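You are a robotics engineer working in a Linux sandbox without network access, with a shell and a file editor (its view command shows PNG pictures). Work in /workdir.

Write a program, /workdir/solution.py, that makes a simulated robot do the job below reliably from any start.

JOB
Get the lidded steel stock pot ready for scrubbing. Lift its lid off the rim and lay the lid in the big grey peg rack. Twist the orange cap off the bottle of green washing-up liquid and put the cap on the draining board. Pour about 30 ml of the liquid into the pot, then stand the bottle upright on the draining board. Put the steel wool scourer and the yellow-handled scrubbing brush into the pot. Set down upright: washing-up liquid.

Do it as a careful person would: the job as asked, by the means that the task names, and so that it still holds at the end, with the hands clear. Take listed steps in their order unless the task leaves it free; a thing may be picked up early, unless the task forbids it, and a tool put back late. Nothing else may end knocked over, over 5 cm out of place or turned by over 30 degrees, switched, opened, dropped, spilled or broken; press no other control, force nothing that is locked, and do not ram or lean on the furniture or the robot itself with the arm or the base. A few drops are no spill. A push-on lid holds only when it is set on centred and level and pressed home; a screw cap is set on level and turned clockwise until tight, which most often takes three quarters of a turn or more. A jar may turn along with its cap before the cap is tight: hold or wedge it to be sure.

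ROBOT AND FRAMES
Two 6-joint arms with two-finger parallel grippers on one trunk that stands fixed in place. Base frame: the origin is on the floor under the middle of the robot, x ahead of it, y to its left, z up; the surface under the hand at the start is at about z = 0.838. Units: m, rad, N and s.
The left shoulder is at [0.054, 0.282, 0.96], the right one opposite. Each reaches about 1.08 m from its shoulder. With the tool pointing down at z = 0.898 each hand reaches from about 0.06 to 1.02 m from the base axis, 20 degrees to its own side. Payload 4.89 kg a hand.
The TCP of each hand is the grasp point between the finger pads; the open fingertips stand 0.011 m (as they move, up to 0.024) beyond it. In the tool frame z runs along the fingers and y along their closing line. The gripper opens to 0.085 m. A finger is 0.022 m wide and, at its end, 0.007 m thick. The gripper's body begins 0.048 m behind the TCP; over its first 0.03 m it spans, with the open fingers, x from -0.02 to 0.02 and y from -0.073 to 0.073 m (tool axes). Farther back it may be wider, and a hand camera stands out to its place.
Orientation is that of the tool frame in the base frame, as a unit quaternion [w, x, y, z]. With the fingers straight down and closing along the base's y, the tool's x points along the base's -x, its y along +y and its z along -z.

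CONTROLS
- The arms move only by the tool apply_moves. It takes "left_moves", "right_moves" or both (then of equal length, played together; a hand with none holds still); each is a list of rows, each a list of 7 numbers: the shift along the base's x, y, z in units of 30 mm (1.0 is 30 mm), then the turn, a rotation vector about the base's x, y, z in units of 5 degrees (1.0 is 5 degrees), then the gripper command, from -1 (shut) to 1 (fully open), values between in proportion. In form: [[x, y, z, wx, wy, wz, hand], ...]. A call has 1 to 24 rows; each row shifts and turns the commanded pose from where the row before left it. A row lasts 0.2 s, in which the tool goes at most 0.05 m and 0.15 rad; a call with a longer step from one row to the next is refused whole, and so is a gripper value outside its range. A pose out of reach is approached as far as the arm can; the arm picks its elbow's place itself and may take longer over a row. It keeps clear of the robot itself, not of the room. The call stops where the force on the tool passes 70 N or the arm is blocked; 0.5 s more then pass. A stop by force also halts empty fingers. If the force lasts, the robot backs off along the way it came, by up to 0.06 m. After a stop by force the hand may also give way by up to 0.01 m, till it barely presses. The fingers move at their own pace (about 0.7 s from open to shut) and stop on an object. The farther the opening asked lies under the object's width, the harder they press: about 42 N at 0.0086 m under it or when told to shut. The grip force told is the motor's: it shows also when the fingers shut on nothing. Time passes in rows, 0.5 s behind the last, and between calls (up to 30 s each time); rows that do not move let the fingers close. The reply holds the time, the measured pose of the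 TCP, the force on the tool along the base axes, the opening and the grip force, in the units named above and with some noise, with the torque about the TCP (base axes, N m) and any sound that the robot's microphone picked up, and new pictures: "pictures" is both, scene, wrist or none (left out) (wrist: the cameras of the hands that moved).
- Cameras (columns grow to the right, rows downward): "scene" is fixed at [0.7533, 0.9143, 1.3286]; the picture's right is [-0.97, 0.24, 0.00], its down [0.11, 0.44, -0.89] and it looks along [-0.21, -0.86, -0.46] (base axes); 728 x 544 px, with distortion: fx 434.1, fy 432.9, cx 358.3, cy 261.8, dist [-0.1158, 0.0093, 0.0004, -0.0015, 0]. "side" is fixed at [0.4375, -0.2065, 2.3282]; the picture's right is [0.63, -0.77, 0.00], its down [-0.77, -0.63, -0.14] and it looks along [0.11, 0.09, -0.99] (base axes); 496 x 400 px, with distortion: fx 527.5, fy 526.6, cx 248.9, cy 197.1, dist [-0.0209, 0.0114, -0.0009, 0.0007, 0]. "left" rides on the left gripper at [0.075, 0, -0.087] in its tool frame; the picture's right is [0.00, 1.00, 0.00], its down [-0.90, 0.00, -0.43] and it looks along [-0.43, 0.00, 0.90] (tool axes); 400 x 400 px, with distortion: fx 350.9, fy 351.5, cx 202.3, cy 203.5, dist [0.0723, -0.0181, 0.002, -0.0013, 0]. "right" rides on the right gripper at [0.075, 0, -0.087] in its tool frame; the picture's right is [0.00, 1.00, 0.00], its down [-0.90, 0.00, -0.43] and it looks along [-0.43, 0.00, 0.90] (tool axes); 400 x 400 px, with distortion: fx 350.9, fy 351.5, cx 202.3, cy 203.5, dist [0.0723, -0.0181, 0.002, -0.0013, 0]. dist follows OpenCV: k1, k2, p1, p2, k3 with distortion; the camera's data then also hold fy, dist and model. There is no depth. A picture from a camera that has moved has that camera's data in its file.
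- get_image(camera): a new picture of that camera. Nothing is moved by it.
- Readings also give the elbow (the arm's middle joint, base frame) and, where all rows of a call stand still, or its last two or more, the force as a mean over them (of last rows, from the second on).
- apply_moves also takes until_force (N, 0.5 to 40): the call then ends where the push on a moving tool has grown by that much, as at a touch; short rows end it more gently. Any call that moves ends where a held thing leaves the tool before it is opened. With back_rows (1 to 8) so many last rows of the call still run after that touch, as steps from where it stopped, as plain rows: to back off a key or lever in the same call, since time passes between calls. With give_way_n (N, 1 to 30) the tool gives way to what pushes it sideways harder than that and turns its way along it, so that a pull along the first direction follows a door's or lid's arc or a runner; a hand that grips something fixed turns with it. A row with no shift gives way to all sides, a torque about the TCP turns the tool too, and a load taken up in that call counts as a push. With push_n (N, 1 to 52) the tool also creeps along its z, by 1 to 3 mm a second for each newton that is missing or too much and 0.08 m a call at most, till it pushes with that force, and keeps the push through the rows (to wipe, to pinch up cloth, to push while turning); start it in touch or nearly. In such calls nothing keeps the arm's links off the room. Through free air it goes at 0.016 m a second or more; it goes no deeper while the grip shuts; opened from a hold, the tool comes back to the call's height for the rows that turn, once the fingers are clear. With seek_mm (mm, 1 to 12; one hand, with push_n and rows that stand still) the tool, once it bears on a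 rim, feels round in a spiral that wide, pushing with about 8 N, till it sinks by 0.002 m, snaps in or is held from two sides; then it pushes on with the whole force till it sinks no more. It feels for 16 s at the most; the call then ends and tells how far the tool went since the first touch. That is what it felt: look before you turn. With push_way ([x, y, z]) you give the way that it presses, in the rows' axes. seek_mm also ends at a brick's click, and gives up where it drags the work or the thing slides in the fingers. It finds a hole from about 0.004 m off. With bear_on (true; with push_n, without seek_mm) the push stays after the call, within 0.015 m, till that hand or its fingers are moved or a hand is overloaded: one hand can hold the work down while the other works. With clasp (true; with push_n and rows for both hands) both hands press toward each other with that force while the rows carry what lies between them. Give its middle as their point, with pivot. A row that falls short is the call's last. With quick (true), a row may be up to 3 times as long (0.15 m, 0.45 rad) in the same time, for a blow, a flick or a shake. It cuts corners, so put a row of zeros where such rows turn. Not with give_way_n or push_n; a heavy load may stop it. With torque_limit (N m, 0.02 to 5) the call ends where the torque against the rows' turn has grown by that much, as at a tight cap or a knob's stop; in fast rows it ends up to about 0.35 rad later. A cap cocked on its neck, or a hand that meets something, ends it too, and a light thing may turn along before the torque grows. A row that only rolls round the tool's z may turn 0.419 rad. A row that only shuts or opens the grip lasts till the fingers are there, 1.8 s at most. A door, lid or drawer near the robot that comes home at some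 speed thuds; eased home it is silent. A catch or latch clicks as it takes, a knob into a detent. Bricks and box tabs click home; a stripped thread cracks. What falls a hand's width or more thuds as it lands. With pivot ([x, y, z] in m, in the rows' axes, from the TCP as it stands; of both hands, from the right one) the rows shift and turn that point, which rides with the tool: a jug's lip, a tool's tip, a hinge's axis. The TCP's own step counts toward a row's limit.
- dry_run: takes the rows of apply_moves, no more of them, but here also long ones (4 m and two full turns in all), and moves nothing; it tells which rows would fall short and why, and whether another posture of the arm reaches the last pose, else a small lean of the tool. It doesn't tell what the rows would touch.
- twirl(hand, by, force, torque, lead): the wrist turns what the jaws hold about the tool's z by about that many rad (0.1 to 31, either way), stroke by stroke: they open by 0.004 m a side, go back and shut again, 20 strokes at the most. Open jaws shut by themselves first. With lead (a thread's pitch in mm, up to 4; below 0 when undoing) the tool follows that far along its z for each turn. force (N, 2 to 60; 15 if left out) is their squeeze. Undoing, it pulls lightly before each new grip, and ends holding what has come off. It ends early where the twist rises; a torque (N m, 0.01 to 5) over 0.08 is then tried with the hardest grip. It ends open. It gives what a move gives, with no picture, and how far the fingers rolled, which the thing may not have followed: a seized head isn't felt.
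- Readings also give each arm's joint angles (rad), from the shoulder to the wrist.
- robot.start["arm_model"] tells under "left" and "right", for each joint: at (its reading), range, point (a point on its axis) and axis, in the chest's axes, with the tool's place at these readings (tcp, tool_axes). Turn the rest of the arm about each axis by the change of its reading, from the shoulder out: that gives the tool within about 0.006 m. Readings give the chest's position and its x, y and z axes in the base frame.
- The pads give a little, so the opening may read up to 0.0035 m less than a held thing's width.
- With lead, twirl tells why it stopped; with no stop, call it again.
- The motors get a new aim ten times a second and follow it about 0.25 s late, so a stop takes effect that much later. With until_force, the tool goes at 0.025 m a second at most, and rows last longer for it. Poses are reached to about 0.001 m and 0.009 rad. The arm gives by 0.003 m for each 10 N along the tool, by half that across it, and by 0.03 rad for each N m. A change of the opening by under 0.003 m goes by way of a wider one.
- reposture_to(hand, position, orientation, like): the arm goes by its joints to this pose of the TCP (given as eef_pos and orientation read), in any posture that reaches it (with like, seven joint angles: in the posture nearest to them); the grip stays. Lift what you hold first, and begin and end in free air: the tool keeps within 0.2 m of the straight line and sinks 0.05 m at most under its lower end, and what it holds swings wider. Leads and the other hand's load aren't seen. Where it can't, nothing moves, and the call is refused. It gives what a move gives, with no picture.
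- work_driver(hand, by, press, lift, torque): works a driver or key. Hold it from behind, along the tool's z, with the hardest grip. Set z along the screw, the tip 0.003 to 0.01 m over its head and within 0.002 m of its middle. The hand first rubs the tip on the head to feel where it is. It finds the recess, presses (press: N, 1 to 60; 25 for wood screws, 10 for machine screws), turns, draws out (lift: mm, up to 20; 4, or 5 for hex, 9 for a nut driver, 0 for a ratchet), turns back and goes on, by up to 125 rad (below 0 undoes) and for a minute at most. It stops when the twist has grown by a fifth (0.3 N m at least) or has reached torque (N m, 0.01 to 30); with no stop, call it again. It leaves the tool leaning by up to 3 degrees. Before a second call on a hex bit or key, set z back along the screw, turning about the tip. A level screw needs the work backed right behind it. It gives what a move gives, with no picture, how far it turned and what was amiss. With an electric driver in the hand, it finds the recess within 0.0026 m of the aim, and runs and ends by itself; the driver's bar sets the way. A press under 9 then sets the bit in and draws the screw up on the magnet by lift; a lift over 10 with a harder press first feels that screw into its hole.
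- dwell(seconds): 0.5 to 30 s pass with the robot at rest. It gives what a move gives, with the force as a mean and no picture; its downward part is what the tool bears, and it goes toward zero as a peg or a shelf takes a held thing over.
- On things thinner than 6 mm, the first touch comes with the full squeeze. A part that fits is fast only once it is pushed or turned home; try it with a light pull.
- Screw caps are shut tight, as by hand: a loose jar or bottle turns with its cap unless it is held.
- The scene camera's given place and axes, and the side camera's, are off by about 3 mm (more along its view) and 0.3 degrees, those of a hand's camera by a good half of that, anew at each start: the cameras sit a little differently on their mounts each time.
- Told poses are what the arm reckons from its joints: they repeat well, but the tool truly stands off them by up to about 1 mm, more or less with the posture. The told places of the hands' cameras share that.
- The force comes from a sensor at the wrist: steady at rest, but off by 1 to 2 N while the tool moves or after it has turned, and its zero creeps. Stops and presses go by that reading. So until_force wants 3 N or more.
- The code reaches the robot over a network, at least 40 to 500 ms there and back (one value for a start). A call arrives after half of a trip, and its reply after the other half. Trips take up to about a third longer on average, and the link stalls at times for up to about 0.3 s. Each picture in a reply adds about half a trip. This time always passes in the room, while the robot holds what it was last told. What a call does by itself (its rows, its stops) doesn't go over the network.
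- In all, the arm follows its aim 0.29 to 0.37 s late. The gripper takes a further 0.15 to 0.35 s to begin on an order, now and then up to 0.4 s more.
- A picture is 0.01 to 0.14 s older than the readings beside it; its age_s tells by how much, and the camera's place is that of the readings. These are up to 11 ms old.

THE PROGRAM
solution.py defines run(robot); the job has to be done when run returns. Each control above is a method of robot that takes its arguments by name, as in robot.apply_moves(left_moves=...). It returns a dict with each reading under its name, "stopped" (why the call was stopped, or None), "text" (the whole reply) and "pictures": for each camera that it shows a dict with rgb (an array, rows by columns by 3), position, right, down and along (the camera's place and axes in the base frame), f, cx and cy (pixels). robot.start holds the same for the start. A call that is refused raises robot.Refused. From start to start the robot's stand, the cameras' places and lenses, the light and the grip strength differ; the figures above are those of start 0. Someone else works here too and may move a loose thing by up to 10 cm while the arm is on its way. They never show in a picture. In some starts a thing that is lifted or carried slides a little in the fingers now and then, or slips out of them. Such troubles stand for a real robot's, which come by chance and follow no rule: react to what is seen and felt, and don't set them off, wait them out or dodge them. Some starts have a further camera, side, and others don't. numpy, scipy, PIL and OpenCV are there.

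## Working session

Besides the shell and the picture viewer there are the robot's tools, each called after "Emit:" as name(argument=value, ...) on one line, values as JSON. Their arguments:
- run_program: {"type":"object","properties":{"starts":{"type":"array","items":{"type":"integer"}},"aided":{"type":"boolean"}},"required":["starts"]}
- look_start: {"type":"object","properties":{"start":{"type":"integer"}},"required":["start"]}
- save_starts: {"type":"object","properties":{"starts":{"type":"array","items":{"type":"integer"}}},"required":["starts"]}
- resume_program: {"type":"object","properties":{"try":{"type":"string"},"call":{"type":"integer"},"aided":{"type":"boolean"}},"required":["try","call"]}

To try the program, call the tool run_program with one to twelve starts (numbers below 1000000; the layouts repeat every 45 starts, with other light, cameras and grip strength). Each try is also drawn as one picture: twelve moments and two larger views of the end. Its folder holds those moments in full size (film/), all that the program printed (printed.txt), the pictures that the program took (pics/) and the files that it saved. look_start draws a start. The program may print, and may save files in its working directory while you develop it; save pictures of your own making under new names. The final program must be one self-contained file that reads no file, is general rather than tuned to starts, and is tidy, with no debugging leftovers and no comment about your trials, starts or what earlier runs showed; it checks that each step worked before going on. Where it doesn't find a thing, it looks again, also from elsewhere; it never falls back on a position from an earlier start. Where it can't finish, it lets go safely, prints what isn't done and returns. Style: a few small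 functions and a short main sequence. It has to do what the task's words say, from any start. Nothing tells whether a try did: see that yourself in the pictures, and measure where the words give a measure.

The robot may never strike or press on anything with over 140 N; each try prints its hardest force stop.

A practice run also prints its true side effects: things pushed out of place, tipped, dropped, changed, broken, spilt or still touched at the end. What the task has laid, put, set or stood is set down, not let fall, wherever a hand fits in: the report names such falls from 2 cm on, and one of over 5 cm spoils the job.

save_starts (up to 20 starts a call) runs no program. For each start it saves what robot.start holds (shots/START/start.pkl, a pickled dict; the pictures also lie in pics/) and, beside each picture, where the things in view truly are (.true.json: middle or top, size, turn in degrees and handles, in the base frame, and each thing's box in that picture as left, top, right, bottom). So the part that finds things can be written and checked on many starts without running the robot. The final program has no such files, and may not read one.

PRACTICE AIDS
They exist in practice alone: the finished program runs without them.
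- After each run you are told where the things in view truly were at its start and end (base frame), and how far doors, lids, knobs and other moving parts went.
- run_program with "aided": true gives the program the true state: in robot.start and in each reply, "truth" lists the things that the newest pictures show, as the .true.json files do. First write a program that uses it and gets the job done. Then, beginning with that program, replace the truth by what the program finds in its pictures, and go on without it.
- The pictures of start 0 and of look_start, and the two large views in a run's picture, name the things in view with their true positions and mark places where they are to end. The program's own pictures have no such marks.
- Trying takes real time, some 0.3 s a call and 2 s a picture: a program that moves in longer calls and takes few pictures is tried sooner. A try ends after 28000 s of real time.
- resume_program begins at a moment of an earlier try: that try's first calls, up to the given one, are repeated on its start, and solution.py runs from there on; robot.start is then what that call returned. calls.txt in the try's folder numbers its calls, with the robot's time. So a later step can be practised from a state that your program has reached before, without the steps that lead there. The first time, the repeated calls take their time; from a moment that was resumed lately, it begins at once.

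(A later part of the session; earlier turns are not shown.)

```bash
cd /workdir/dev; wc p5_job.py; head -c 28000 p5_job.py
```

```text
  402  1821 15843 p5_job.py


# ---------------------------------------------------------------- finding things

BOARD_Z = 0.84
RACK_RIM_Z = BOARD_Z + 0.102
PEGS_Z = BOARD_Z + 0.085
POT_RIM_Z = BOARD_Z - 0.094
KNOB_HEIGHT = 0.054

# Parts of the sink unit, and places to put things, measured from the middle of the rack.
SINK = (-0.02, 0.64)
FREE_BOARD = (0, 0.326)
LID_PLACE = (-0.024, 0.1035)
CAP_PLACE = (-0.14, 0.322)
BRUSH_PLACE = (-0.209, 0.355)
GRIPPING_PLACE = (0.168, 0.331)


class Job:
    """The arms, and what has been seen so far."""

    def __init__(self, robot):
        self.robot = robot
        self.left = Arm(robot, "left", Pose([0.5, 0.34, 1.22], turn("y", 10) @ DOWN))
        self.right = Arm(robot, "right", Pose([0.32, -0.33, 1.2], DOWN))
        self.rack = self.pot = self.bottle = self.first_level = None
        self.poured = 0.0

    def spot(self, place, z, axes=np.eye(3)):
        return Pose(self.rack.place([*place, 0]), axes).at_height(z)


def locate(arm, thing, near, reach, lookout):
    """Look for a thing from the lookout and, if need be, from around it."""
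    for shift in ([0, 0, 0], [-0.08, 0, 0.02], [0.06, 0.05, 0.02], [-0.03, -0.05, 0.04]):
        arm.travel(lookout + shift)
        found = thing.find(arm.look(), near, reach)
        if found:
            return found
    raise Trouble(f"the {thing.name} is not to be seen")


def close_in(arm, thing, pose, hover):
    """Hover by a thing until it is seen where it is expected; it may have been moved meanwhile."""
    for _ in range(4):
        arm.move(hover(pose))
        seen = thing.find(arm.look(), pose, 0.12)
        if seen and apart(seen, pose) < 0.015:
            return seen
        pose = seen or pose
    raise Trouble(f"the {thing.name} is not where it was")


def above(height, axes):
    return lambda pose: Pose(pose.at + [0, 0, height], axes)


def find_pot(job):
    near = job.pot or job.spot(SINK, POT_RIM_Z)
    job.pot = locate(job.left, POT, near, 0.14, above(0.25, PEERING)(near))
    if apart(job.pot, near) > 0.03:
        job.pot = close_in(job.left, POT, job.pot, above(0.25, PEERING))


def confirm_pot(job):
    """With a full hand before the hand's camera, the fixed camera tells whether the pot has stayed."""
    rim = POT_RIM.find(View(job.robot.get_image(camera="scene")["pictures"]["scene"]), job.pot, 0.12)
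    if rim and apart(rim, job.pot) > 0.025:
        raise Trouble("the pot has been moved")


def is_in_pot(job, thing, height):
    job.left.travel(above(0.25, PEERING)(job.pot))
    view = job.left.look()
    view.seen &= view.silhouette([job.pot.place(hoop(0.12, -POT_DEPTH))])   # only the floor: the wall mirrors
    return thing.find(view, job.pot.back(POT_DEPTH - height), 0.1) is not None


# ---------------------------------------------------------------- the rack and the lid

def find_rack(job):
    job.left.move(job.left.home)
    lookout = Pose([0.45, -0.12, 1.33], turn("y", 10) @ DOWN)
    job.rack = locate(job.right, RACK, Pose([0.62, -0.25, RACK_RIM_Z]), 0.2, lookout)
    job.right.move(job.right.home)


def lay_lid(job):
    left, goal = job.left, job.spot(LID_PLACE, PEGS_Z + KNOB_HEIGHT + 0.006, DOWN)
    lid = locate(left, LID, job.spot(SINK, POT_RIM_Z + KNOB_HEIGHT), 0.16, left.home)
    lid = close_in(left, LID, lid, above(0.21, PEERING))
    knob = close_in(left, KNOB, lid, above(0.055, DOWN))
    left.touch(above(-0.02, DOWN)(knob))
    left.move(left.pose + [0, 0, 0.017])
    left.grasp("lid", 0.041)
    left.move(left.pose + [0, 0, 0.04], pace=0.015)
    left.move(left.pose.at_height(1.1), job.spot((-0.15, 0.45), CARRY_Z, DOWN),
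              (goal + [-0.13, 0.02, 0]).at_height(CARRY_Z), goal + [-0.06, 0.005, 0.135], goal + [0, 0, 0.045])
    left.touch(goal)
    for _ in range(4):      # a lid that hangs askew levels out as it is pressed down
        height = left.pose.at[2]
        left.feel(left.pose + [0, 0, -0.03], 10)
        if left.pose.at[2] > height - 0.002:
            break
    left.release(back=0.05)
    left.move(goal + [-0.08, 0.01, 0.15])


def lid_is_in_rack(job):
    place = job.spot(LID_PLACE, PEGS_Z + KNOB_HEIGHT)
    return apart(locate(job.left, LID, place, 0.1, above(0.18, DOWN)(place + [-0.12, 0.01, 0])), place) < 0.05


# ---------------------------------------------------------------- the bottle

DOSE_ML = 30
READY_TILT, POURING_TILT = 70, 98   # degrees: the liquid stays below the neck, and runs freely
FLOW_ML_PER_S = 26
TIPPING_S = 1.08                    # the part of a tip down and back in which nothing runs
BOTTLE_GRIP = Pose([0, 0.002, 0.082], SIDEWAYS)


def beside(bottle):
    return Pose(bottle.at + [0, 0.15, 0.145], SIDEWAYS)


def liquid_level(view, bottle):
    """The height in the bottle at which its near wall turns from dark to light."""
    heights = np.arange(0.03, 0.15, 0.0001)
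    wall = bottle.place([[[x, 0.04, z] for x in np.linspace(-0.012, 0.012, 13)] for z in heights])
    rise = ndimage.gaussian_filter1d(np.median(view.sample("shade", wall), axis=1), 8, order=1)
    return heights[np.nan_to_num(rise).argmax()]


def inspect_bottle(job):
    """Find the bottle standing upright on the board, and read how much has left it."""
    near = job.bottle or job.spot(FREE_BOARD, BOARD_Z)
    job.bottle = close_in(job.left, BOTTLE, locate(job.left, BOTTLE, near, (0.2, 0.06), beside(near)), beside)
    level = liquid_level(job.left.look(), job.bottle)
    job.first_level = job.first_level or level
    job.poured = (job.first_level - level) * ML_PER_METRE


def take_bottle(job):
    """Grip the bottle. It is to stand in the middle of the free board, where both hands have room."""
    inspect_bottle(job)
    job.left.move(job.bottle @ BOTTLE_GRIP + [0, 0.07, 0])
    job.left.reach(job.bottle @ BOTTLE_GRIP, 4)
    job.left.grasp("bottle", 0.054, job.spot(FREE_BOARD, BOARD_Z) @ BOTTLE_GRIP)


def stand_bottle(job):
    job.left.put_down(job.left.load.rest, job.left.pose.at[2])
    job.bottle = job.spot(FREE_BOARD, BOARD_Z)


def leave_bottle(job):
    job.left.release(back=0.08)
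    job.left.move(beside(job.bottle))


def unscrew(arm, rest):
    """Twist the cap between the fingers off, and carry it over its place while the wrist unwinds."""
    wrist = arm.reading("joint angles")[-1]
    arm.reply = arm.robot.twirl(hand=arm.side, by=-20, force=30, torque=2.0, lead=-3)
    if "come off" not in arm.reply["text"]:
        raise Trouble("the cap did not come off")
    arm.grasp("cap", 0.032, rest)
    arm.reach(arm.pose.back(0.045), 10)
    lifted, wound = arm.pose, np.degrees(arm.reading("joint angles")[-1] - wrist)
    across = rest.at_height(lifted.at[2]).at - lifted.at
    arm.move(*[lifted @ Pose(axes=turn("z", -part * wound)) + part * across for part in (1 / 3, 2 / 3, 1)])


def remove_cap(job):
    right, goal, hover = job.right, job.spot(CAP_PLACE, BOARD_Z + 0.022, DOWN), above(0.07, DOWN)
    take_bottle(job)
    if apart(job.left.pose, job.left.load.rest) > 0.03:
        job.left.lift(0.09)
        stand_bottle(job)
    cap = job.bottle + [0, 0, CAP_HEIGHT]
    right.open(0.05)
    cap = close_in(right, CAP, locate(right, CAP, cap, 0.05, hover(cap)), hover)
    right.reach(above(0.007, DOWN)(cap))
    unscrew(right, goal)
    right.put_down(goal, CRUISE_Z)
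    right.release()
    leave_bottle(job)


def cap_is_on_board(job):
    place = job.spot(CAP_PLACE, BOARD_Z + 0.013)
    cap = locate(job.right, CAP, place, 0.2, above(0.11, DOWN)(place))
    job.right.travel(job.right.home)
    return np.all(np.abs(cap.at - job.spot(FREE_BOARD, BOARD_Z).at)[:2] < (0.24, 0.06))


def tip(arm, mouth, ml):
    """Tip the bottle about its mouth and back in one call, so that no delay can lengthen the pour."""
    duration = TIPPING_S + ml / FLOW_ML_PER_S
    times = np.arange(-0.6, duration + 0.2, 0.2)
    tilts = np.clip(40 * np.minimum(times, duration - times), 0, POURING_TILT - READY_TILT)
    arm.play(np.outer(np.diff(tilts), [0, 0, 0, 0, 1, 0]), pivot=(mouth.at - arm.pose.at).tolist())


def pour(job):
    left = job.left
    find_pot(job)
    take_bottle(job)
    left.lift(0.09)
    confirm_pot(job)
    upright = Pose(job.pot.at, SIDEWAYS).at_height(left.pose.at[2])
    mouth = Pose(job.pot.at + [-0.03, 0.04, 0.24], turn("y", READY_TILT))
    left.move(upright, mouth.back(MOUTH_HEIGHT) @ BOTTLE_GRIP)
    tip(left, mouth, DOSE_ML - job.poured)
    left.move(upright)
    stand_bottle(job)
    leave_bottle(job)


def dose_is_poured(job):
    inspect_bottle(job)
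    print(f"The bottle's level shows {job.poured:.0f} ml poured.")
    return job.poured > 0.83 * DOSE_ML


# ---------------------------------------------------------------- the scourer and the brush

SIDE_GRIP = Pose([0, 0, BRUSH_HEIGHT], turn("x", 60) @ DOWN).back(0.005)    # fits under the wall basket
TOP_GRIP = Pose([0, 0, BRUSH_HEIGHT - 0.011], DOWN)
ALONG_COUNTER = turn("z", -90)


def take_fallen_brush(arm, near, reach, lookout, rest):
    """Grip a brush that lies on its side across its back and bristles. Returns the grip."""
    brush, side = locate(arm, FALLEN_BRUSH, near, reach, lookout), 1
    if brush.yaw > 0:
        brush, side = brush @ Pose(axes=turn("z", 180)), -1
    grip = Pose([0, -0.025 * side, 0.04], near.axes.T @ lookout.axes)
    arm.open(0.065)
    arm.reach((brush @ grip).back(0.08))
    arm.feel(brush @ grip)
    arm.grasp("brush", 0.038, rest @ grip)
    return grip


def take_brush(arm, grip, near, reach, lookout, rest):
    """Grip the brush by its handle, or otherwise if it does not stand on its bristles. Returns the grip."""
    arm.open(0.045)
    try:
        brush = locate(arm, BRUSH, near, reach, lookout)
    except Trouble:
        return take_fallen_brush(arm, near, reach, lookout, rest)
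    for distance in (0.125, 0.055):
        brush = close_in(arm, BRUSH, brush, lambda pose: (pose @ grip).back(distance))
    arm.reach(brush @ grip, 4)
    arm.grasp("brush", 0.024, rest @ grip)
    return grip


def stand_brush(arm, place):
    """Set the brush on its bristles from the side grip, guiding it upright if it has rolled in the fingers."""
    goal, foot = place @ SIDE_GRIP, Pose([0, 0, -BRUSH_HEIGHT])
    handle = arm.pose @ (foot @ SIDE_GRIP).inverse()
    handle = HELD_BRUSH.find(arm.look(), handle, 0.1) or handle
    footed = arm.pose + (place.at - (handle @ foot).at)
    arm.move(footed + [0, 0, 0.025])
    arm.touch(footed, 4)
    arm.open(0.034)
    arm.feel(goal)
    arm.open(0.045)
    arm.reach(goal.back(0.05))


def fetch_brush(job):
    """Only the right hand reaches the brush and only the left the pot, so the brush is set down between them."""
    right, place = job.right, job.spot(BRUSH_PLACE, BOARD_Z, ALONG_COUNTER)
    lookout = job.spot((-0.08, -0.06), 1.17, turn("y", -30) @ ALONG_COUNTER @ DOWN)
    job.left.travel(job.left.home)
    grip = take_brush(right, SIDE_GRIP, job.spot((0, 0), PEGS_Z, ALONG_COUNTER), 0.3, lookout, place)
    goal, lifted = place @ grip, right.pose + [-0.07, 0, 0.045]
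    right.move(right.pose + [-0.012, 0, 0.012], lifted, pace=0.012)
    right.move(lifted + [-0.03, 0, 0.07], goal.at_height(lifted.at[2] + 0.07), goal + [0, 0, 0.035], pace=0.03)
    if grip is SIDE_GRIP:
        stand_brush(right, place)
    else:
        right.touch(goal)
        right.release()


def brush_is_fetched(job):
    place = job.spot(BRUSH_PLACE, BOARD_Z, ALONG_COUNTER)
    brush = locate(job.right, ANY_BRUSH, place, 0.15, (place @ SIDE_GRIP).back(0.09) + [0, 0, 0.04])
    job.right.travel(job.right.home)
    return apart(brush, place) < 0.1


def lower_into_pot(job, hand, opening):
    """Set the load down on the pot's floor. The hand's pose is given from its middle, with y uphill."""
    left, axis = job.left, job.pot.axes[:, 2]
    uphill = turn("z", np.clip(np.degrees(np.arctan2(axis[0], -axis[1])), -90, 0))
    goal = job.pot.back(POT_DEPTH) @ Pose(axes=uphill) @ hand
    confirm_pot(job)
    left.move(goal + 0.4 * axis, goal + (POT_DEPTH + 0.03) * axis)
    left.touch(goal)
    left.release(opening, back=0.04)
    left.move(left.pose + 0.22 * axis)


def draw_scourer(arm, scourer, place):
    """Press the shut fingertips on the scourer and draw it to the place, with the wrist kept over that place."""
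    x, y = np.degrees(np.arctan2(scourer.at[:2] - place.at[:2], 0.25))
    start = above(0.012, turn("xy", [y, -x]) @ ALONG_COUNTER @ DOWN)(scourer).back(0.024)
    arm.open(0)
    arm.move(start.back(0.07))
    arm.touch(start)
    arm.play(arm.steps_to(above(0.036, ALONG_COUNTER @ DOWN)(place), 0.006), push_n=6)
    arm.move(arm.pose.back(0.04))
    arm.open(WIDE_OPEN)


def approach_scourer(arm, scourer, place):
    """Come down over a place where the open hand has room, and see that the scourer lies there. Returns its pose."""
    for height in (0.135, 0.07, 0.05):
        scourer = close_in(arm, SCOURER, scourer, lambda _: above(height, DOWN)(place))
        if np.any(np.abs(scourer.at - place.at)[:2] > (0.025, 0.008)):
            draw_scourer(arm, scourer, place)
            scourer = Pose(place.at, scourer.axes)
    return scourer


def take_scourer(arm, scourer):
    """Grip the scourer across its width and down to its underside, since it works out of a shallow grip."""
    grip = above(-0.005, turn("z", (scourer.yaw + 150) % 180 - 150) @ DOWN)(scourer)
    arm.move(grip.back(0.055))
    arm.touch(grip, 4)
    arm.expect(grip, 0.012)
    arm.move(arm.pose.back(0.008))      # the fingertips advance as they shut
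    arm.grasp("scourer", 0.065)


def put_scourer(job):
    board, place = (job.spot(spot, BOARD_Z + SCOURER_HEIGHT) for spot in (FREE_BOARD, GRIPPING_PLACE))
    left, over_sink = job.left, above(0.135, DOWN)(place + [0, 0.1, 0])
    left.open(WIDE_OPEN)
    find_pot(job)
    scourer = locate(left, SCOURER, board, (0.27, 0.07), above(0.28, DOWN)(board + [0.03, 0.06, 0]))
    left.travel(over_sink, 1.1)
    take_scourer(left, approach_scourer(left, scourer, place))
    left.lift(0.13)
    left.move(over_sink, pace=0.025)
    lower_into_pot(job, Pose([0.012, -0.042, 0.024], turn("x", -12) @ turn("y", 5) @ DOWN), 0.077)


def put_brush(job):
    left, place = job.left, job.spot(BRUSH_PLACE, BOARD_Z, ALONG_COUNTER)
    find_pot(job)
    grip = take_brush(left, TOP_GRIP, place, 0.15, (place @ TOP_GRIP).back(0.125), place)
    left.lift(0.12)
    lower_into_pot(job, Pose([0, 0.032, 0.005], turn("y", 5)) @ grip, left.reading("finger_gap") + 0.02)


# ---------------------------------------------------------------- the job

STEPS = [
    ("find the rack", find_rack, lambda job: job.rack is not None),
    ("lay the lid in the rack", lay_lid, lid_is_in_rack),
    ("twist the cap off and put it on the draining board", remove_cap, cap_is_on_board),
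    ("pour the liquid and stand the bottle on the draining board", pour, dose_is_poured),
    ("bring the brush within reach", fetch_brush, brush_is_fetched),
    ("put the scourer into the pot", put_scourer, lambda job: is_in_pot(job, WET_SCOURER, SCOURER_HEIGHT)),
    ("put the brush into the pot", put_brush, lambda job: is_in_pot(job, ANY_BRUSH, 0)),
]


def attempt(job, action):
    """The action's result; in trouble, None, after both hands have let go and moved clear."""
    with tolerating(job.robot):
        return action(job)
    for arm in (job.right, job.left):
        with tolerating(job.robot):
            arm.withdraw()
    return None


def achieve(job, step, is_done):
    """Try a step a few times, until it is seen to have worked."""
    for _ in range(6):
        attempt(job, step)
        if attempt(job, is_done):
            return True
    return False


def run(robot):
    job = Job(robot)
    for index, (_, step, is_done) in enumerate(STEPS):
        if not achieve(job, step, is_done):
            print("Not done:", "; ".join(name for name, _, _ in STEPS[index:]))
            return
    print("The pot is ready for scrubbing.")
```

```bash
cd /workdir; cat dev/e11.py; dev/lg 021_start6 fetch_brush end | head -90
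```

```text
_LAST={}
_truth0=_truth
def _truth(r):
    for t in r.get('truth',[]): _LAST[t['name']]=t
    _truth0(r)
def T(n):
    t=_LAST[n];return Pose(t['centre'],turn('z',t['yaw']))
_CASE={3:((-.09,0,0),(.06,0,0)),4:((.07,-.02,15),(0,-.04,0)),5:((-.05,.025,-15),(-.08,-.03,15)),6:((0,-.028,25),(.03,.04,-15)),9:((.02,.02,-25),(.05,-.03,-15)),14:((-.025,-.01,8),(-.05,0,-25))}
def _disturb(job):
    c=_CASE[_N][0];left=job.left
    b=Pose(T('washing-up liquid').at).at_height(.84)
    left.travel(beside(b));left.move(b@BOTTLE_GRIP+[0,.07,0]);left.reach(b@BOTTLE_GRIP);left.grasp('b',.054)
    left.move(left.pose+[0,0,.03]);g=Pose(b.at+[c[0],c[1],0],turn('z',c[2]))@BOTTLE_GRIP
    left.move(g+[0,0,.03]);left.touch(g);left.release(back=.08);left.move(beside(b));left.travel(left.home)
    log('BRUSH')
    c=_CASE[_N][1];right=job.right;b=(T('scrubbing brush')+[0,.0105,0]).at_height(PEGS_Z)
    lookout = job.spot((-0.08, -0.06), 1.17, turn("y", -30) @ ALONG_COUNTER @ DOWN)
    right.open(.045);right.move(lookout,(b@SIDE_GRIP).back(.125),(b@SIDE_GRIP).back(.05));right.reach(b@SIDE_GRIP);right.grasp('br',.024)
    g=Pose(b.at+[c[0],c[1],0],turn('z',c[2])@b.axes)@SIDE_GRIP
    right.move(right.pose+[0,0,.012],g+[0,0,.012],pace=.012);right.feel(g+[0,0,-.005],3);right.release(back=.12);right.move(lookout,right.home)
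_run3=_run
def _run(robot):
    global _N
    _N=[i for i in range(20) if np.allclose(_POS[i],robot.start['left_eef_pos'],atol=3e-4)][0]
    STEPS[2:2]=[('d',_disturb,lambda j:True)]
    _run3(robot)
[113 220.0] ===== fetch_brush real 313
[114 222.0] mv l [0.6299, 0.1623, 1.1304] F [0.0, 0.1, -0.9] gap 0.0851  
[115 225.8] mv l [0.4998, 0.3386, 1.2202] F [-0.9, 2.2, -3.2] gap 0.0851  
[116 227.1] mv r [0.3205, -0.33, 1.2] F [0.0, 0.4, -1.0] gap 0.0451  
[117 230.2] mv r [0.5493, -0.3727, 1.1698] F [-1.9, 3.4, -4.3] gap 0.0451  
[118 230.2] FIND brush MISS 0.59 [ 0.6    -0.3908  0.925 ] yaw -102.6 tilt 0.0
[119 232.0] mv r [0.4691, -0.3736, 1.1896] F [-2.0, 2.4, -3.8] gap 0.0451  
[120 232.0] FIND brush MISS 0.44 [ 0.593  -0.3873  0.925 ] yaw -98.0 tilt 0.0
[121 234.8] mv r [0.6094, -0.3241, 1.1912] F [-2.3, 2.7, -4.7] gap 0.0451  
[122 234.8] FIND brush MISS 0.70 [ 0.607  -0.3896  0.925 ] yaw -99.7 tilt 0.0
[123 237.7] mv r [0.5196, -0.4232, 1.2091] F [-2.4, 3.0, -4.0] gap 0.0451  
[124 237.7] FIND brush MISS 0.64 [ 0.6061 -0.3632  0.925 ] yaw -106.5 tilt 0.0
[124 237.7] TROUBLE the brush is not to be seen
[125 239.3] mv r [0.5501, -0.3722, 1.1696] F [-1.8, 2.4, -3.5] gap 0.0451  
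[126 239.3] FIND fallen brush MISS 0.50 [ 0.6033 -0.3921  0.925 ] yaw -103.3 tilt 0.0
[127 241.1] mv r [0.4692, -0.3741, 1.1901] F [-1.7, 2.2, -4.6] gap 0.0451  
[128 241.1] FIND fallen brush MISS 0.47 [ 0.5955 -0.3868  0.925 ] yaw 62.2 tilt 0.0
[129 243.3] mv r [0.6094, -0.323, 1.19] F [-2.0, 2.0, -4.1] gap 0.0451  
[130 243.3] FIND fallen brush ok 0.57 [ 0.6013 -0.3976  0.925 ] yaw -101.4 tilt 0.0
[131 245.4] mv r [0.6093, -0.3229, 1.1898] F [-2.2, 2.3, -4.3] gap 0.0652  
[132 250.9] mv r [0.571, -0.3545, 1.1087] F [-0.8, 1.0, -0.3] gap 0.0652  
[133 256.0] mv r [0.5362, -0.3826, 1.0336] F [-0.4, -0.9, 0.6] gap 0.0652  
[134 260.9]   TRUE scrubbing brush [0.593, -0.404, 0.938] -106.0 106
[134 260.9] mv r [0.5719, -0.3921, 0.9709] F [0.2, 0.6, -0.6] gap 0.0652 STOP  21 (right hand): TOUCH
[135 262.6]   TRUE stock pot lid [0.606, -0.212, 0.955] -90.0 0
[135 262.6]   TRUE scrubbing brush [0.596, -0.405, 0.94] -106.0 102
[135 262.6]   TRUE grey peg rack [0.637, -0.317, 0.891] -90.0 0
[135 262.6] mv r [0.5699, -0.3912, 0.9733] F [-5.1, 5.1, 4.6] gap 0.0529  
[135 262.6] TROUBLE the brush is not in the fingers
[136 264.2] dwell l [0.4992, 0.3389, 1.2203] F [-0.8, 2.1, -3.0] gap 0.0851  
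[137 266.2]   TRUE scrubbing brush [0.597, -0.405, 0.938] -106.0 106
[137 266.2] mv r [0.5701, -0.3908, 0.9727] F [0.1, 0.4, -0.1] gap 0.0655  
[138 271.6] mv r [0.5279, -0.3835, 1.049] F [0.2, 0.2, 0.0] gap 0.0655  
[139 272.9] mv r [0.5282, -0.383, 1.1301] F [0.5, -0.2, -0.5] gap 0.0655  
[140 276.4] mv r [0.3194, -0.3298, 1.2006] F [3.0, -1.9, 3.6] gap 0.0655  
[141 278.0] dwell l [0.4995, 0.3387, 1.2203] F [-0.9, 2.2, -3.0] gap 0.0851  
[142 278.9] mv l [0.4996, 0.3397, 1.2204] F [-1.1, 2.2, -2.8] gap 0.0851  
[143 282.4] mv r [0.3376, 0.0413, 1.1305] F [2.5, -1.0, 1.2] gap 0.0655  
[144 284.0] mv r [0.3383, 0.0415, 1.0021] F [2.2, -0.1, 0.6] gap 0.0655  
[145 284.0] FIND brush MISS -1.00 [0.4205 0.0418 0.84  ] yaw -90.0 tilt 0.0
[146 285.7] mv r [0.3385, 0.0408, 1.13] F [2.2, 0.5, 0.4] gap 0.0655  
[147 287.0] mv r [0.2577, 0.0424, 1.1301] F [2.7, -0.2, 0.4] gap 0.0655  
[148 288.3] mv r [0.2583, 0.0416, 1.0227] F [1.9, -0.1, 0.6] gap 0.0655  
[149 288.3] FIND brush MISS -1.00 [0.4205 0.0418 0.84  ] yaw -90.0 tilt 0.0
[150 289.9] mv r [0.2588, 0.0417, 1.1303] F [1.6, 0.7, -0.1] gap 0.0655  
[151 292.3] mv r [0.3975, 0.0925, 1.1297] F [2.7, -0.2, 0.6] gap 0.0655  
[152 293.6] mv r [0.3977, 0.0908, 1.0227] F [2.3, -0.2, 0.7] gap 0.0655  
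[153 293.6] FIND brush MISS -1.00 [0.4205 0.0418 0.84  ] yaw -90.0 tilt 0.0
[154 296.0] mv r [0.3984, 0.0915, 1.1302] F [2.4, -0.1, 0.1] gap 0.0655  
[155 297.5] mv r [0.3088, -0.008, 1.1284] F [3.3, 0.2, 0.0] gap 0.0655  
[156 298.9] mv r [0.3081, -0.0083, 1.0433] F [2.2, 0.3, 0.7] gap 0.0655  
[157 298.9] FIND brush MISS -1.00 [0.4205 0.0418 0.84  ] yaw -90.0 tilt 0.0
[157 298.9] TROUBLE the brush is not to be seen
[158 300.6] dwell l [0.4996, 0.34, 1.2203] F [-0.7, 2.1, -3.1] gap 0.0851  
[159 305.9] mv r [0.2303, -0.0085, 1.0897] F [0.3, -0.3, 0.2] gap 0.0655  
[160 307.1] mv r [0.2306, -0.0084, 1.13] F [0.0, -0.7, -0.9] gap 0.0655  
[161 310.6] mv r [0.3191, -0.3299, 1.2005] F [1.0, -2.6, 3.7] gap 0.0655  
[162 312.2] dwell l [0.4997, 0.34, 1.2203] F [-1.2, 2.4, -2.8] gap 0.0851  
[163 313.1] mv l [0.4997, 0.3401, 1.2203] F [-1.2, 2.0, -2.8] gap 0.0851  
[164 314.1] mv l [0.5006, 0.3399, 1.2191] F [-1.4, 2.4, -3.0] gap 0.0851  
[165 315.6] mv r [0.3194, -0.3303, 1.1993] F [1.2, -2.9, 4.2] gap 0.0456  
[166 319.6] mv r [0.5496, -0.374, 1.1719] F [-1.3, -0.6, -0.1] gap 0.0456  
[167 319.6] FIND brush MISS 0.59 [ 0.6039 -0.3946  0.925 ] yaw -106.3 tilt 0.0
[168 321.3] mv r [0.4689, -0.3737, 1.1896] F [-1.3, -1.0, 0.0] gap 0.0456  
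[169 321.3] FIND brush MISS 0.45 [ 0.5974 -0.389   0.925 ] yaw -100.2 tilt 0.0
[170 323.2] mv r [0.61, -0.3223, 1.1898] F [-1.6, -0.7, 0.0] gap 0.0456  
[171 323.2] FIND brush MISS 0.70 [ 0.6106 -0.404   0.925 ] yaw -104.2 tilt 0.0
[172 325.4] mv r [0.5185, -0.4236, 1.2104] F [-0.7, -0.6, 0.2] gap 0.0456  
[173 325.4] FIND brush MISS 0.63 [ 0.6114 -0.3645  0.925 ] yaw -106.4 tilt 0.0
[173 325.4] TROUBLE the brush is not to be seen
[174 326.9] mv r [0.5492, -0.3728, 1.1691] F [-1.7, -1.1, -0.1] gap 0.0456  
[175 326.9] FIND fallen brush MISS 0.51 [ 0.6074 -0.3939  0.925 ] yaw -105.3 tilt 0.0
[176 328.7] mv r [0.4696, -0.3739, 1.1906] F [-0.6, -0.6, 0.0] gap 0.0456  
[177 328.7] FIND fallen brush MISS 0.47 [ 0.6012 -0.3884  0.925 ] yaw 59.3 tilt 0.0
[178 330.8] mv r [0.6098, -0.3225, 1.1899] F [-1.7, -0.5, 0.4] gap 0.0456  
[179 330.8] FIND fallen brush ok 0.58 [ 0.6059 -0.3997  0.925 ] yaw -103.7 tilt 0.0
[180 332.8] mv r [0.6096, -0.3229, 1.19] F [-1.3, -0.4, 0.0] gap 0.0655  
[181 338.3] mv r [0.574, -0.3542, 1.1083] F [-0.2, -0.6, 0.0] gap 0.0655  
[182 343.4] mv r [0.5406, -0.3826, 1.0338] F [-0.3, 0.9, 0.3] gap 0.0655  
[183 348.3]   TRUE scrubbing brush [0.597, -0.405, 0.939] -108.0 104
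[183 348.3] mv r [0.5778, -0.3917, 0.971] F [-1.2, -0.4, 0.2] gap 0.0655 STOP  21 (right hand): TOUCH
[184 350.9]   TRUE stock pot lid [0.61, -0.214, 0.955] -89.0 0
[184 350.9]   TRUE scrubbing brush [0.602, -0.407, 0.94] -107.0 101
[184 350.9]   TRUE grey peg rack [0.642, -0.319, 0.891] -89.0 0
[184 350.9] mv r [0.5761, -0.392, 0.9734] F [-6.7, 1.0, 4.0] gap 0.0524  
[184 350.9] TROUBLE the brush is not in the fingers
[185 352.4] dwell l [0.5001, 0.3402, 1.2194] F [-1.1, 1.8, -3.2] gap 0.0851  
[186 355.4]   TRUE scrubbing brush [0.602, -0.407, 0.939] -108.0 105
[186 355.4] mv r [0.575, -0.3913, 0.9747] F [0.0, -0.7, -0.3] gap 0.0647  
[187 360.7] mv r [0.5348, -0.3807, 1.0491] F [0.1, 0.0, -0.5] gap 0.0647  
```

```bash
cd /workdir; ls runs/021_start6/pics | head -50; cat dev/sheet.py; grep -n "FIND\|TRUE scrub" runs/021_start6/log.txt | head -60
```

```text
000_left.json
000_left.png
000_right.json
000_right.png
000_scene.json
000_scene.png
000_side.json
000_side.png
003_right.json
003_right.png
007_left.json
007_left.png
009_left.json
009_left.png
012_left.json
012_left.png
033_left.json
033_left.png
072_left.json
072_left.png
074_left.json
074_left.png
075_left.json
075_left.png
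083_right.json
083_right.png
085_right.json
085_right.png
105_right.json
105_right.png
112_left.json
112_left.png
117_left.json
117_left.png
119_left.json
119_left.png
120_left.json
120_left.png
126_scene.json
126_scene.png
137_left.json
137_left.png
139_left.json
139_left.png
140_left.json
140_left.png
146_right.json
146_right.png
148_right.json
148_right.png
import sys,glob,os
from PIL import Image,ImageDraw
run,a,b=sys.argv[1],int(sys.argv[2]),int(sys.argv[3]); cols=int(sys.argv[4]) if len(sys.argv)>4 else 4
fs=[f for f in sorted(glob.glob(f'/workdir/runs/{run}/pics/*.png')) if a<=int(os.path.basename(f)[:3])<=b]
S=320
im=Image.new('RGB',(S*cols,S*((len(fs)+cols-1)//cols)))
for i,f in enumerate(fs):
    p=Image.open(f).convert('RGB').resize((S,S)); ImageDraw.Draw(p).text((3,3),os.path.basename(f),fill=(255,255,0)); im.paste(p,(i%cols*S,i//cols*S))
im.save('/tmp/sheet.png')
5:[0 0.0]   TRUE scrubbing brush [0.76, -0.417, 0.967] -90.0 0
10:[3 2.9] FIND rack ok 0.59 [ 0.6294 -0.3133  0.942 ] yaw -0.0 tilt 0.0 cpu 0.5
14:[6 6.7] FIND lid ok 0.61 [0.601  0.3126 0.8   ] yaw 0.0 tilt 0.0 cpu 0.4
16:[8 9.2] FIND lid ok 0.63 [0.5988 0.3132 0.8   ] yaw 0.0 tilt 0.0 cpu 0.3
18:[10 11.2] FIND lid's knob ok 0.74 [0.5953 0.3142 0.8   ] yaw 0.0 tilt 0.0 cpu 0.1
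44:[26 40.4] FIND lid ok 0.66 [ 0.6122 -0.2099  0.979 ] yaw 0.0 tilt 0.0 cpu 0.2
73:[46 82.5]   TRUE scrubbing brush [0.759, -0.417, 0.979] -90.0 0
75:[47 84.3]   TRUE scrubbing brush [0.778, -0.379, 0.981] -105.0 2
79:[49 87.5]   TRUE scrubbing brush [0.764, -0.374, 0.965] -93.0 17
82:[50 89.3]   TRUE scrubbing brush [0.669, -0.345, 1.019] -82.0 19
85:[51 91.0]   TRUE scrubbing brush [0.592, -0.403, 0.938] -104.0 108
91:[55 99.4] FIND bottle ok 0.70 [0.6279 0.0077 0.84  ] yaw 0.0 tilt 0.0 cpu 0.2
93:[57 100.7] FIND bottle ok 0.70 [0.6276 0.007  0.84  ] yaw 0.0 tilt 0.0 cpu 0.2
100:[64 114.3] FIND cap ok 0.96 [ 0.6303 -0.0204  1.071 ] yaw 0.0 tilt 0.0 cpu 0.0
102:[66 115.5] FIND cap ok 0.95 [ 0.6316 -0.0203  1.071 ] yaw 0.0 tilt 0.0 cpu 0.0
126:[82 170.2] FIND cap ok 0.94 [0.4844 0.0053 0.853 ] yaw 0.0 tilt 0.0 cpu 0.0
133:[88 181.6] FIND open pot ok 0.82 [0.6022 0.3152 0.7461] yaw -0.1 tilt 3.0 cpu 2.4
137:[92 191.0] FIND bottle ok 0.70 [0.6287 0.0064 0.84  ] yaw 0.0 tilt 0.0 cpu 0.1
139:[94 192.3] FIND bottle ok 0.70 [0.6286 0.0063 0.84  ] yaw 0.0 tilt 0.0 cpu 0.1
146:[100 202.3] FIND pot's rim ok 0.54 [0.6012 0.3141 0.7461] yaw -0.1 tilt 3.0 cpu 0.1
160:[110 218.8] FIND bottle ok 0.69 [0.6296 0.012  0.84  ] yaw 0.0 tilt 0.0 cpu 0.1
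162:[112 220.0] FIND bottle ok 0.69 [0.6297 0.0119 0.84  ] yaw 0.0 tilt 0.0 cpu 0.1
169:[118 230.2] FIND brush MISS 0.59 [ 0.6    -0.3908  0.925 ] yaw -102.6 tilt 0.0 cpu 0.3
171:[120 232.0] FIND brush MISS 0.44 [ 0.593  -0.3873  0.925 ] yaw -98.0 tilt 0.0 cpu 0.2
173:[122 234.8] FIND brush MISS 0.70 [ 0.607  -0.3896  0.925 ] yaw -99.7 tilt 0.0 cpu 0.3
175:[124 237.7] FIND brush MISS 0.64 [ 0.6061 -0.3632  0.925 ] yaw -106.5 tilt 0.0 cpu 0.3
178:[126 239.3] FIND fallen brush MISS 0.50 [ 0.6033 -0.3921  0.925 ] yaw -103.3 tilt 0.0 cpu 0.2
180:[128 241.1] FIND fallen brush MISS 0.47 [ 0.5955 -0.3868  0.925 ] yaw 62.2 tilt 0.0 cpu 0.3
182:[130 243.3] FIND fallen brush ok 0.57 [ 0.6013 -0.3976  0.925 ] yaw -101.4 tilt 0.0 cpu 0.2
186:[134 260.9]   TRUE scrubbing brush [0.593, -0.404, 0.938] -106.0 106
189:[135 262.6]   TRUE scrubbing brush [0.596, -0.405, 0.94] -106.0 102
194:[137 266.2]   TRUE scrubbing brush [0.597, -0.405, 0.938] -106.0 106
203:[145 284.0] FIND brush MISS -1.00 [0.4205 0.0418 0.84  ] yaw -90.0 tilt 0.0 cpu 0.0
207:[149 288.3] FIND brush MISS -1.00 [0.4205 0.0418 0.84  ] yaw -90.0 tilt 0.0 cpu 0.0
211:[153 293.6] FIND brush MISS -1.00 [0.4205 0.0418 0.84  ] yaw -90.0 tilt 0.0 cpu 0.0
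215:[157 298.9] FIND brush MISS -1.00 [0.4205 0.0418 0.84  ] yaw -90.0 tilt 0.0 cpu 0.0
226:[167 319.6] FIND brush MISS 0.59 [ 0.6039 -0.3946  0.925 ] yaw -106.3 tilt 0.0 cpu 0.2
228:[169 321.3] FIND brush MISS 0.45 [ 0.5974 -0.389   0.925 ] yaw -100.2 tilt 0.0 cpu 0.2
230:[171 323.2] FIND brush MISS 0.70 [ 0.6106 -0.404   0.925 ] yaw -104.2 tilt 0.0 cpu 0.4
232:[173 325.4] FIND brush MISS 0.63 [ 0.6114 -0.3645  0.925 ] yaw -106.4 tilt 0.0 cpu 0.2
235:[175 326.9] FIND fallen brush MISS 0.51 [ 0.6074 -0.3939  0.925 ] yaw -105.3 tilt 0.0 cpu 0.3
237:[177 328.7] FIND fallen brush MISS 0.47 [ 0.6012 -0.3884  0.925 ] yaw 59.3 tilt 0.0 cpu 0.3
239:[179 330.8] FIND fallen brush ok 0.58 [ 0.6059 -0.3997  0.925 ] yaw -103.7 tilt 0.0 cpu 0.3
243:[183 348.3]   TRUE scrubbing brush [0.597, -0.405, 0.939] -108.0 104
246:[184 350.9]   TRUE scrubbing brush [0.602, -0.407, 0.94] -107.0 101
251:[186 355.4]   TRUE scrubbing brush [0.602, -0.407, 0.939] -108.0 105
260:[194 373.1] FIND brush MISS -1.00 [0.4205 0.0418 0.84  ] yaw -90.0 tilt 0.0 cpu 0.0
264:[198 377.6] FIND brush MISS -1.00 [0.4205 0.0418 0.84  ] yaw -90.0 tilt 0.0 cpu 0.0
268:[202 382.0] FIND brush MISS -1.00 [0.4205 0.0418 0.84  ] yaw -90.0 tilt 0.0 cpu 0.0
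272:[206 387.2] FIND brush MISS -1.00 [0.4205 0.0418 0.84  ] yaw -90.0 tilt 0.0 cpu 0.0
283:[216 407.5] FIND brush MISS 0.58 [ 0.6081 -0.396   0.925 ] yaw -108.4 tilt 0.0 cpu 0.2
285:[218 409.2] FIND brush MISS 0.45 [ 0.6024 -0.3926  0.925 ] yaw -102.7 tilt 0.0 cpu 0.3
287:[220 412.1] FIND brush MISS 0.70 [ 0.6155 -0.4064  0.925 ] yaw -105.4 tilt 0.0 cpu 0.4
289:[222 414.2] FIND brush MISS 0.61 [ 0.6165 -0.3684  0.925 ] yaw -107.2 tilt 0.0 cpu 0.3
292:[224 415.7] FIND fallen brush MISS 0.52 [ 0.6161 -0.3978  0.925 ] yaw -108.2 tilt 0.0 cpu 0.4
294:[226 417.8] FIND fallen brush MISS 0.48 [ 0.6149 -0.3949  0.925 ] yaw -108.3 tilt 0.0 cpu 0.3
296:[228 419.9] FIND fallen brush ok 0.60 [ 0.6117 -0.4015  0.925 ] yaw -104.0 tilt 0.0 cpu 0.4
302:[233 439.6]   TRUE scrubbing brush [0.607, -0.409, 0.94] -108.0 101
307:[235 443.2]   TRUE scrubbing brush [0.608, -0.409, 0.939] -108.0 104
316:[243 460.8] FIND brush MISS -1.00 [0.4205 0.0418 0.84  ] yaw -90.0 tilt 0.0 cpu 0.0
```

```bash
cd /workdir; python dev/sheet.py 021_start6 146 160 4; ls runs/021_start6/film
```

```text
00_0s.png
01_35s.png
02_59s.png
03_94s.png
04_144s.png
05_202s.png
06_238s.png
07_327s.png
08_409s.png
09_566s.png
10_668s.png
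11_747s.png
```

View /tmp/sheet.png

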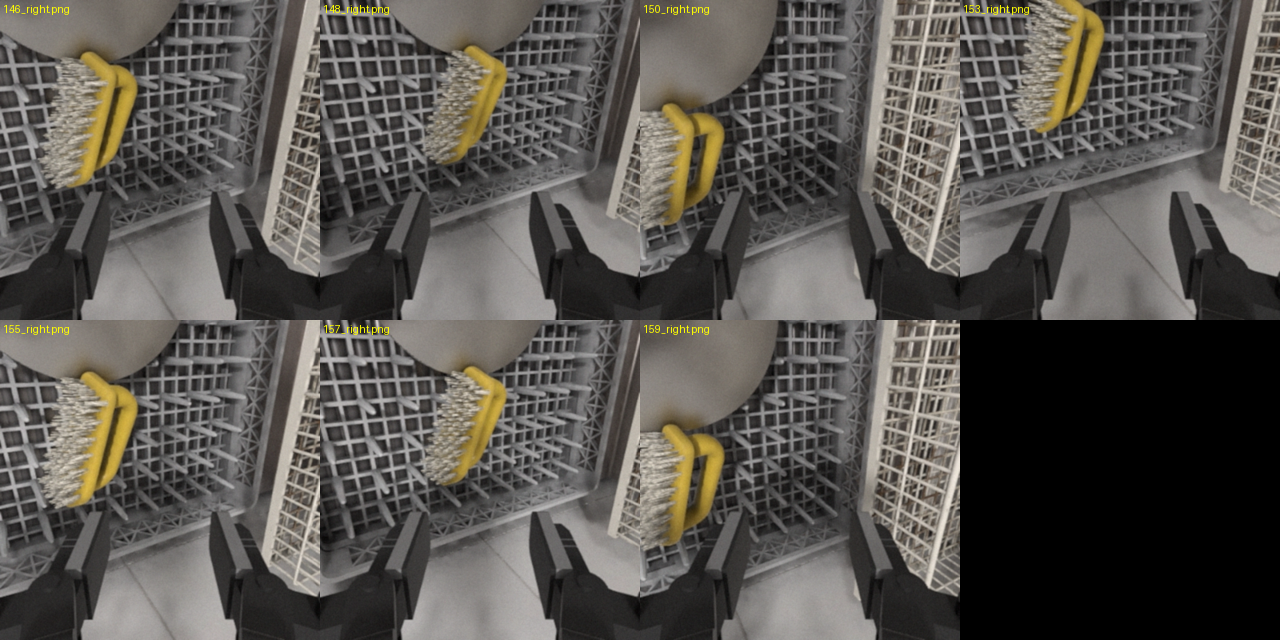

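```bash
cd /workdir; cat dev/wrap.py dev/dry.py dev/drop.py dev/plan.py; grep -n "FIND fallen brush ok\|FIND brush ok\|TRUE scrub\|TRUE grey\|TROUBLE the brush is not in" runs/021_start5/log.txt | head -30
```

```text
# ================= dev wrapper
import time, traceback
np.set_printoptions(precision=4,suppress=True,linewidth=200)
_log=open('log.txt','w',buffering=1);_W={};_S={'n':0,'clock':0,'t0':time.time()}
def log(*a): print(f"[{_S['n']} {_S['clock']:.1f}]",*a,file=_log)
def _truth(r):
    for t in r.get('truth',[]):
        if not all(k in t for k in('centre','yaw','tilt')): continue
        o=_W.get(t['name'])
        if not o or np.linalg.norm(np.subtract(o['centre'],t['centre']))>.0025 or abs(o['yaw']-t['yaw'])>1.5 or abs(o['tilt']-t['tilt'])>1.5:
            log('  TRUE',t['name'],t['centre'],t['yaw'],t['tilt']);_W[t['name']]=t
class _Proxy:
    def __init__(s,r): s.r=r;s.start=r.start;s.Refused=r.Refused;_truth(r.start)
    def __getattr__(s,k):
        def call(**kw):
            r=getattr(s.r,k)(**kw);_S['n']+=1;_S['clock']=r.get('clock') or _S['clock'];_truth(r)
            if k!='get_image':
                h='right' if 'right_moves' in kw or kw.get('hand')=='right' else 'left'
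                extra=[x for x in r['text'].split('\n') if not x.startswith(('left','right','chest','clock','stopped','hardest','stops so'))]
                log('mv' if k=='apply_moves' else k,h[0],r[h+'_eef_pos'],'F',r[h+'_wrist_force'],'gap',r[h+'_finger_gap'],('STOP '+r['stopped'][:150]) if r['stopped'] else '',('NOTE '+' | '.join(extra)[:300]) if extra else '')
            return r
        return call
_best=[]
def _wrapfit(f):
    def g(*a,**k):
        r=f(*a,**k);_best.append(r);return r
    return g
fit_pattern,fit_shape=_wrapfit(fit_pattern),_wrapfit(fit_shape)
def _wrapfind(f):
    def g(self,view,near,reach):
        _best.clear();t=time.process_time();r=f(self,view,near,reach)
        p,m=max(_best,key=lambda x:x[1]) if _best else (near,-1)
        log('FIND',self.name,'ok' if r else 'MISS',f'{m:.2f}',p.at,f'yaw {p.yaw:.1f} tilt {p.tilt:.1f} cpu {time.process_time()-t:.1f}');return r
    return g
Patterned.find,Coloured.find=_wrapfind(Patterned.find),_wrapfind(Coloured.find)
_ll=liquid_level
def liquid_level(v,b):
    r=_ll(v,b);log('LEVEL',round(r,4));return r
_ti=Trouble.__init__
def _tinit(s,m): _ti(s,m);log('TROUBLE',m)
Trouble.__init__=_tinit
_ach=achieve
def achieve(job,step,done):
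    log('=====',step.__name__,'real',round(time.time()-_S['t0']));return _ach(job,step,done)
_run=run
def run(robot):
    try: _run(_Proxy(robot))
    finally: log('===== end real',round(time.time()-_S['t0']))
READY_TILT=20
def tip(arm,mouth,ml): _S['dry']=30
_ll2=liquid_level
def liquid_level(v,b): return _ll2(v,b)-_S.get('dry',0)/ML_PER_METRE
_mv=Arm.move
def _move(self,*way,**k):
    if self.load and self.load.name=='bottle' and len(way)==2 and not _S.get('dry'): way=way[:1]
    return _mv(self,*way,**k)
Arm.move=_move
import pickle
_N=None
def _which(robot):
    for i in range(20):
        if np.allclose(_POS[i],robot.start['left_eef_pos'],atol=2e-3): return i
_play=Arm.play;_cnt={}
def _play2(self,steps,**k):
    if self.load:
        key=(self.load.name,self.side[0]);n=_cnt[key]=_cnt.get(key,-1)+1
        for nm,sd,at,frac in _PLAN.get(_N,()):
            if key==(nm,sd) and n==at:
                j=int(len(steps)*frac);log('INJECT DROP',key)
                if j: _play(self,steps[:j],**k)
                load=self.load;self.open(min(.085,self.reading('finger_gap')+.012));self.load,self.opening=load,0
                return _play(self,np.zeros((3,6)))
    return _play(self,steps,**k)
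Arm.play=_play2
_run2=run
def run(robot):
    global _N
    _N=_which(robot);log('START',_N,_PLAN.get(_N))
    STEPS[:]=[s for i,s in enumerate(STEPS) if i not in _SKIP.get(_N,())]
    _run2(robot)
_PLAN={3:[('lid','l',1,1),('brush','r',2,.6)],8:[('brush','r',2,1),('scourer','l',1,.4)],9:[('bottle','l',2,.5),('brush','l',1,.5)],13:[('brush','r',3,.5),('scourer','l',2,1)],11:[('cap','r',5,.8),('brush','r',5,.8)]}
_SKIP={3:(2,3),8:(2,3),13:(2,3),11:(3,)}
5:[0 0.0]   TRUE scrubbing brush [0.76, -0.367, 0.967] -90.0 0
29:[17 31.1]   TRUE grey peg rack [0.634, -0.266, 0.891] -90.0 0
73:[46 92.8]   TRUE scrubbing brush [0.759, -0.367, 0.978] -90.0 0
75:[47 94.5]   TRUE scrubbing brush [0.733, -0.374, 0.979] -85.0 0
79:[49 97.7]   TRUE scrubbing brush [0.752, -0.369, 1.024] -90.0 1
82:[50 99.2]   TRUE scrubbing brush [0.753, -0.368, 1.018] -90.0 2
85:[51 102.1]   TRUE scrubbing brush [0.748, -0.367, 1.002] -89.0 17
87:[52 107.6]   TRUE scrubbing brush [0.676, -0.368, 1.046] -89.0 16
89:[53 108.8]   TRUE scrubbing brush [0.676, -0.368, 1.075] -89.0 16
91:[54 112.6]   TRUE scrubbing brush [0.692, -0.364, 0.943] -115.0 103
200:[134 287.0] FIND fallen brush ok 0.61 [ 0.698  -0.3578  0.925 ] yaw -115.0 tilt 0.0 cpu 0.2
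204:[138 305.1]   TRUE scrubbing brush [0.691, -0.364, 0.943] -116.0 100
207:[139 307.9]   TRUE scrubbing brush [0.699, -0.366, 0.945] -114.0 88
208:[139 307.9]   TRUE grey peg rack [0.645, -0.27, 0.891] -89.0 0
210:[139 307.9] TROUBLE the brush is not in the fingers
252:[179 380.5] FIND fallen brush ok 0.67 [ 0.7148 -0.3621  0.925 ] yaw -118.4 tilt 0.0 cpu 0.2
256:[183 398.0]   TRUE scrubbing brush [0.7, -0.367, 0.944] -115.0 90
259:[184 400.5]   TRUE scrubbing brush [0.716, -0.377, 0.943] -118.0 102
260:[184 400.5]   TRUE grey peg rack [0.657, -0.277, 0.891] -89.0 0
262:[184 400.5] TROUBLE the brush is not in the fingers
304:[224 473.4] FIND fallen brush ok 0.59 [ 0.7222 -0.3701  0.925 ] yaw -115.9 tilt 0.0 cpu 0.4
310:[229 495.4]   TRUE scrubbing brush [0.721, -0.377, 0.945] -116.0 97
311:[229 495.4]   TRUE grey peg rack [0.664, -0.279, 0.891] -89.0 0
313:[229 495.4] TROUBLE the brush is not in the fingers
315:[231 500.0]   TRUE scrubbing brush [0.72, -0.376, 0.944] -114.0 95
356:[269 568.4] FIND fallen brush ok 0.63 [ 0.7307 -0.3713  0.925 ] yaw -116.4 tilt 0.0 cpu 0.3
362:[274 589.8]   TRUE scrubbing brush [0.726, -0.38, 0.944] -116.0 97
363:[274 589.8]   TRUE grey peg rack [0.67, -0.282, 0.891] -89.0 0
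365:[274 589.8] TROUBLE the brush is not in the fingers
367:[276 594.3]   TRUE scrubbing brush [0.728, -0.38, 0.943] -115.0 103
```

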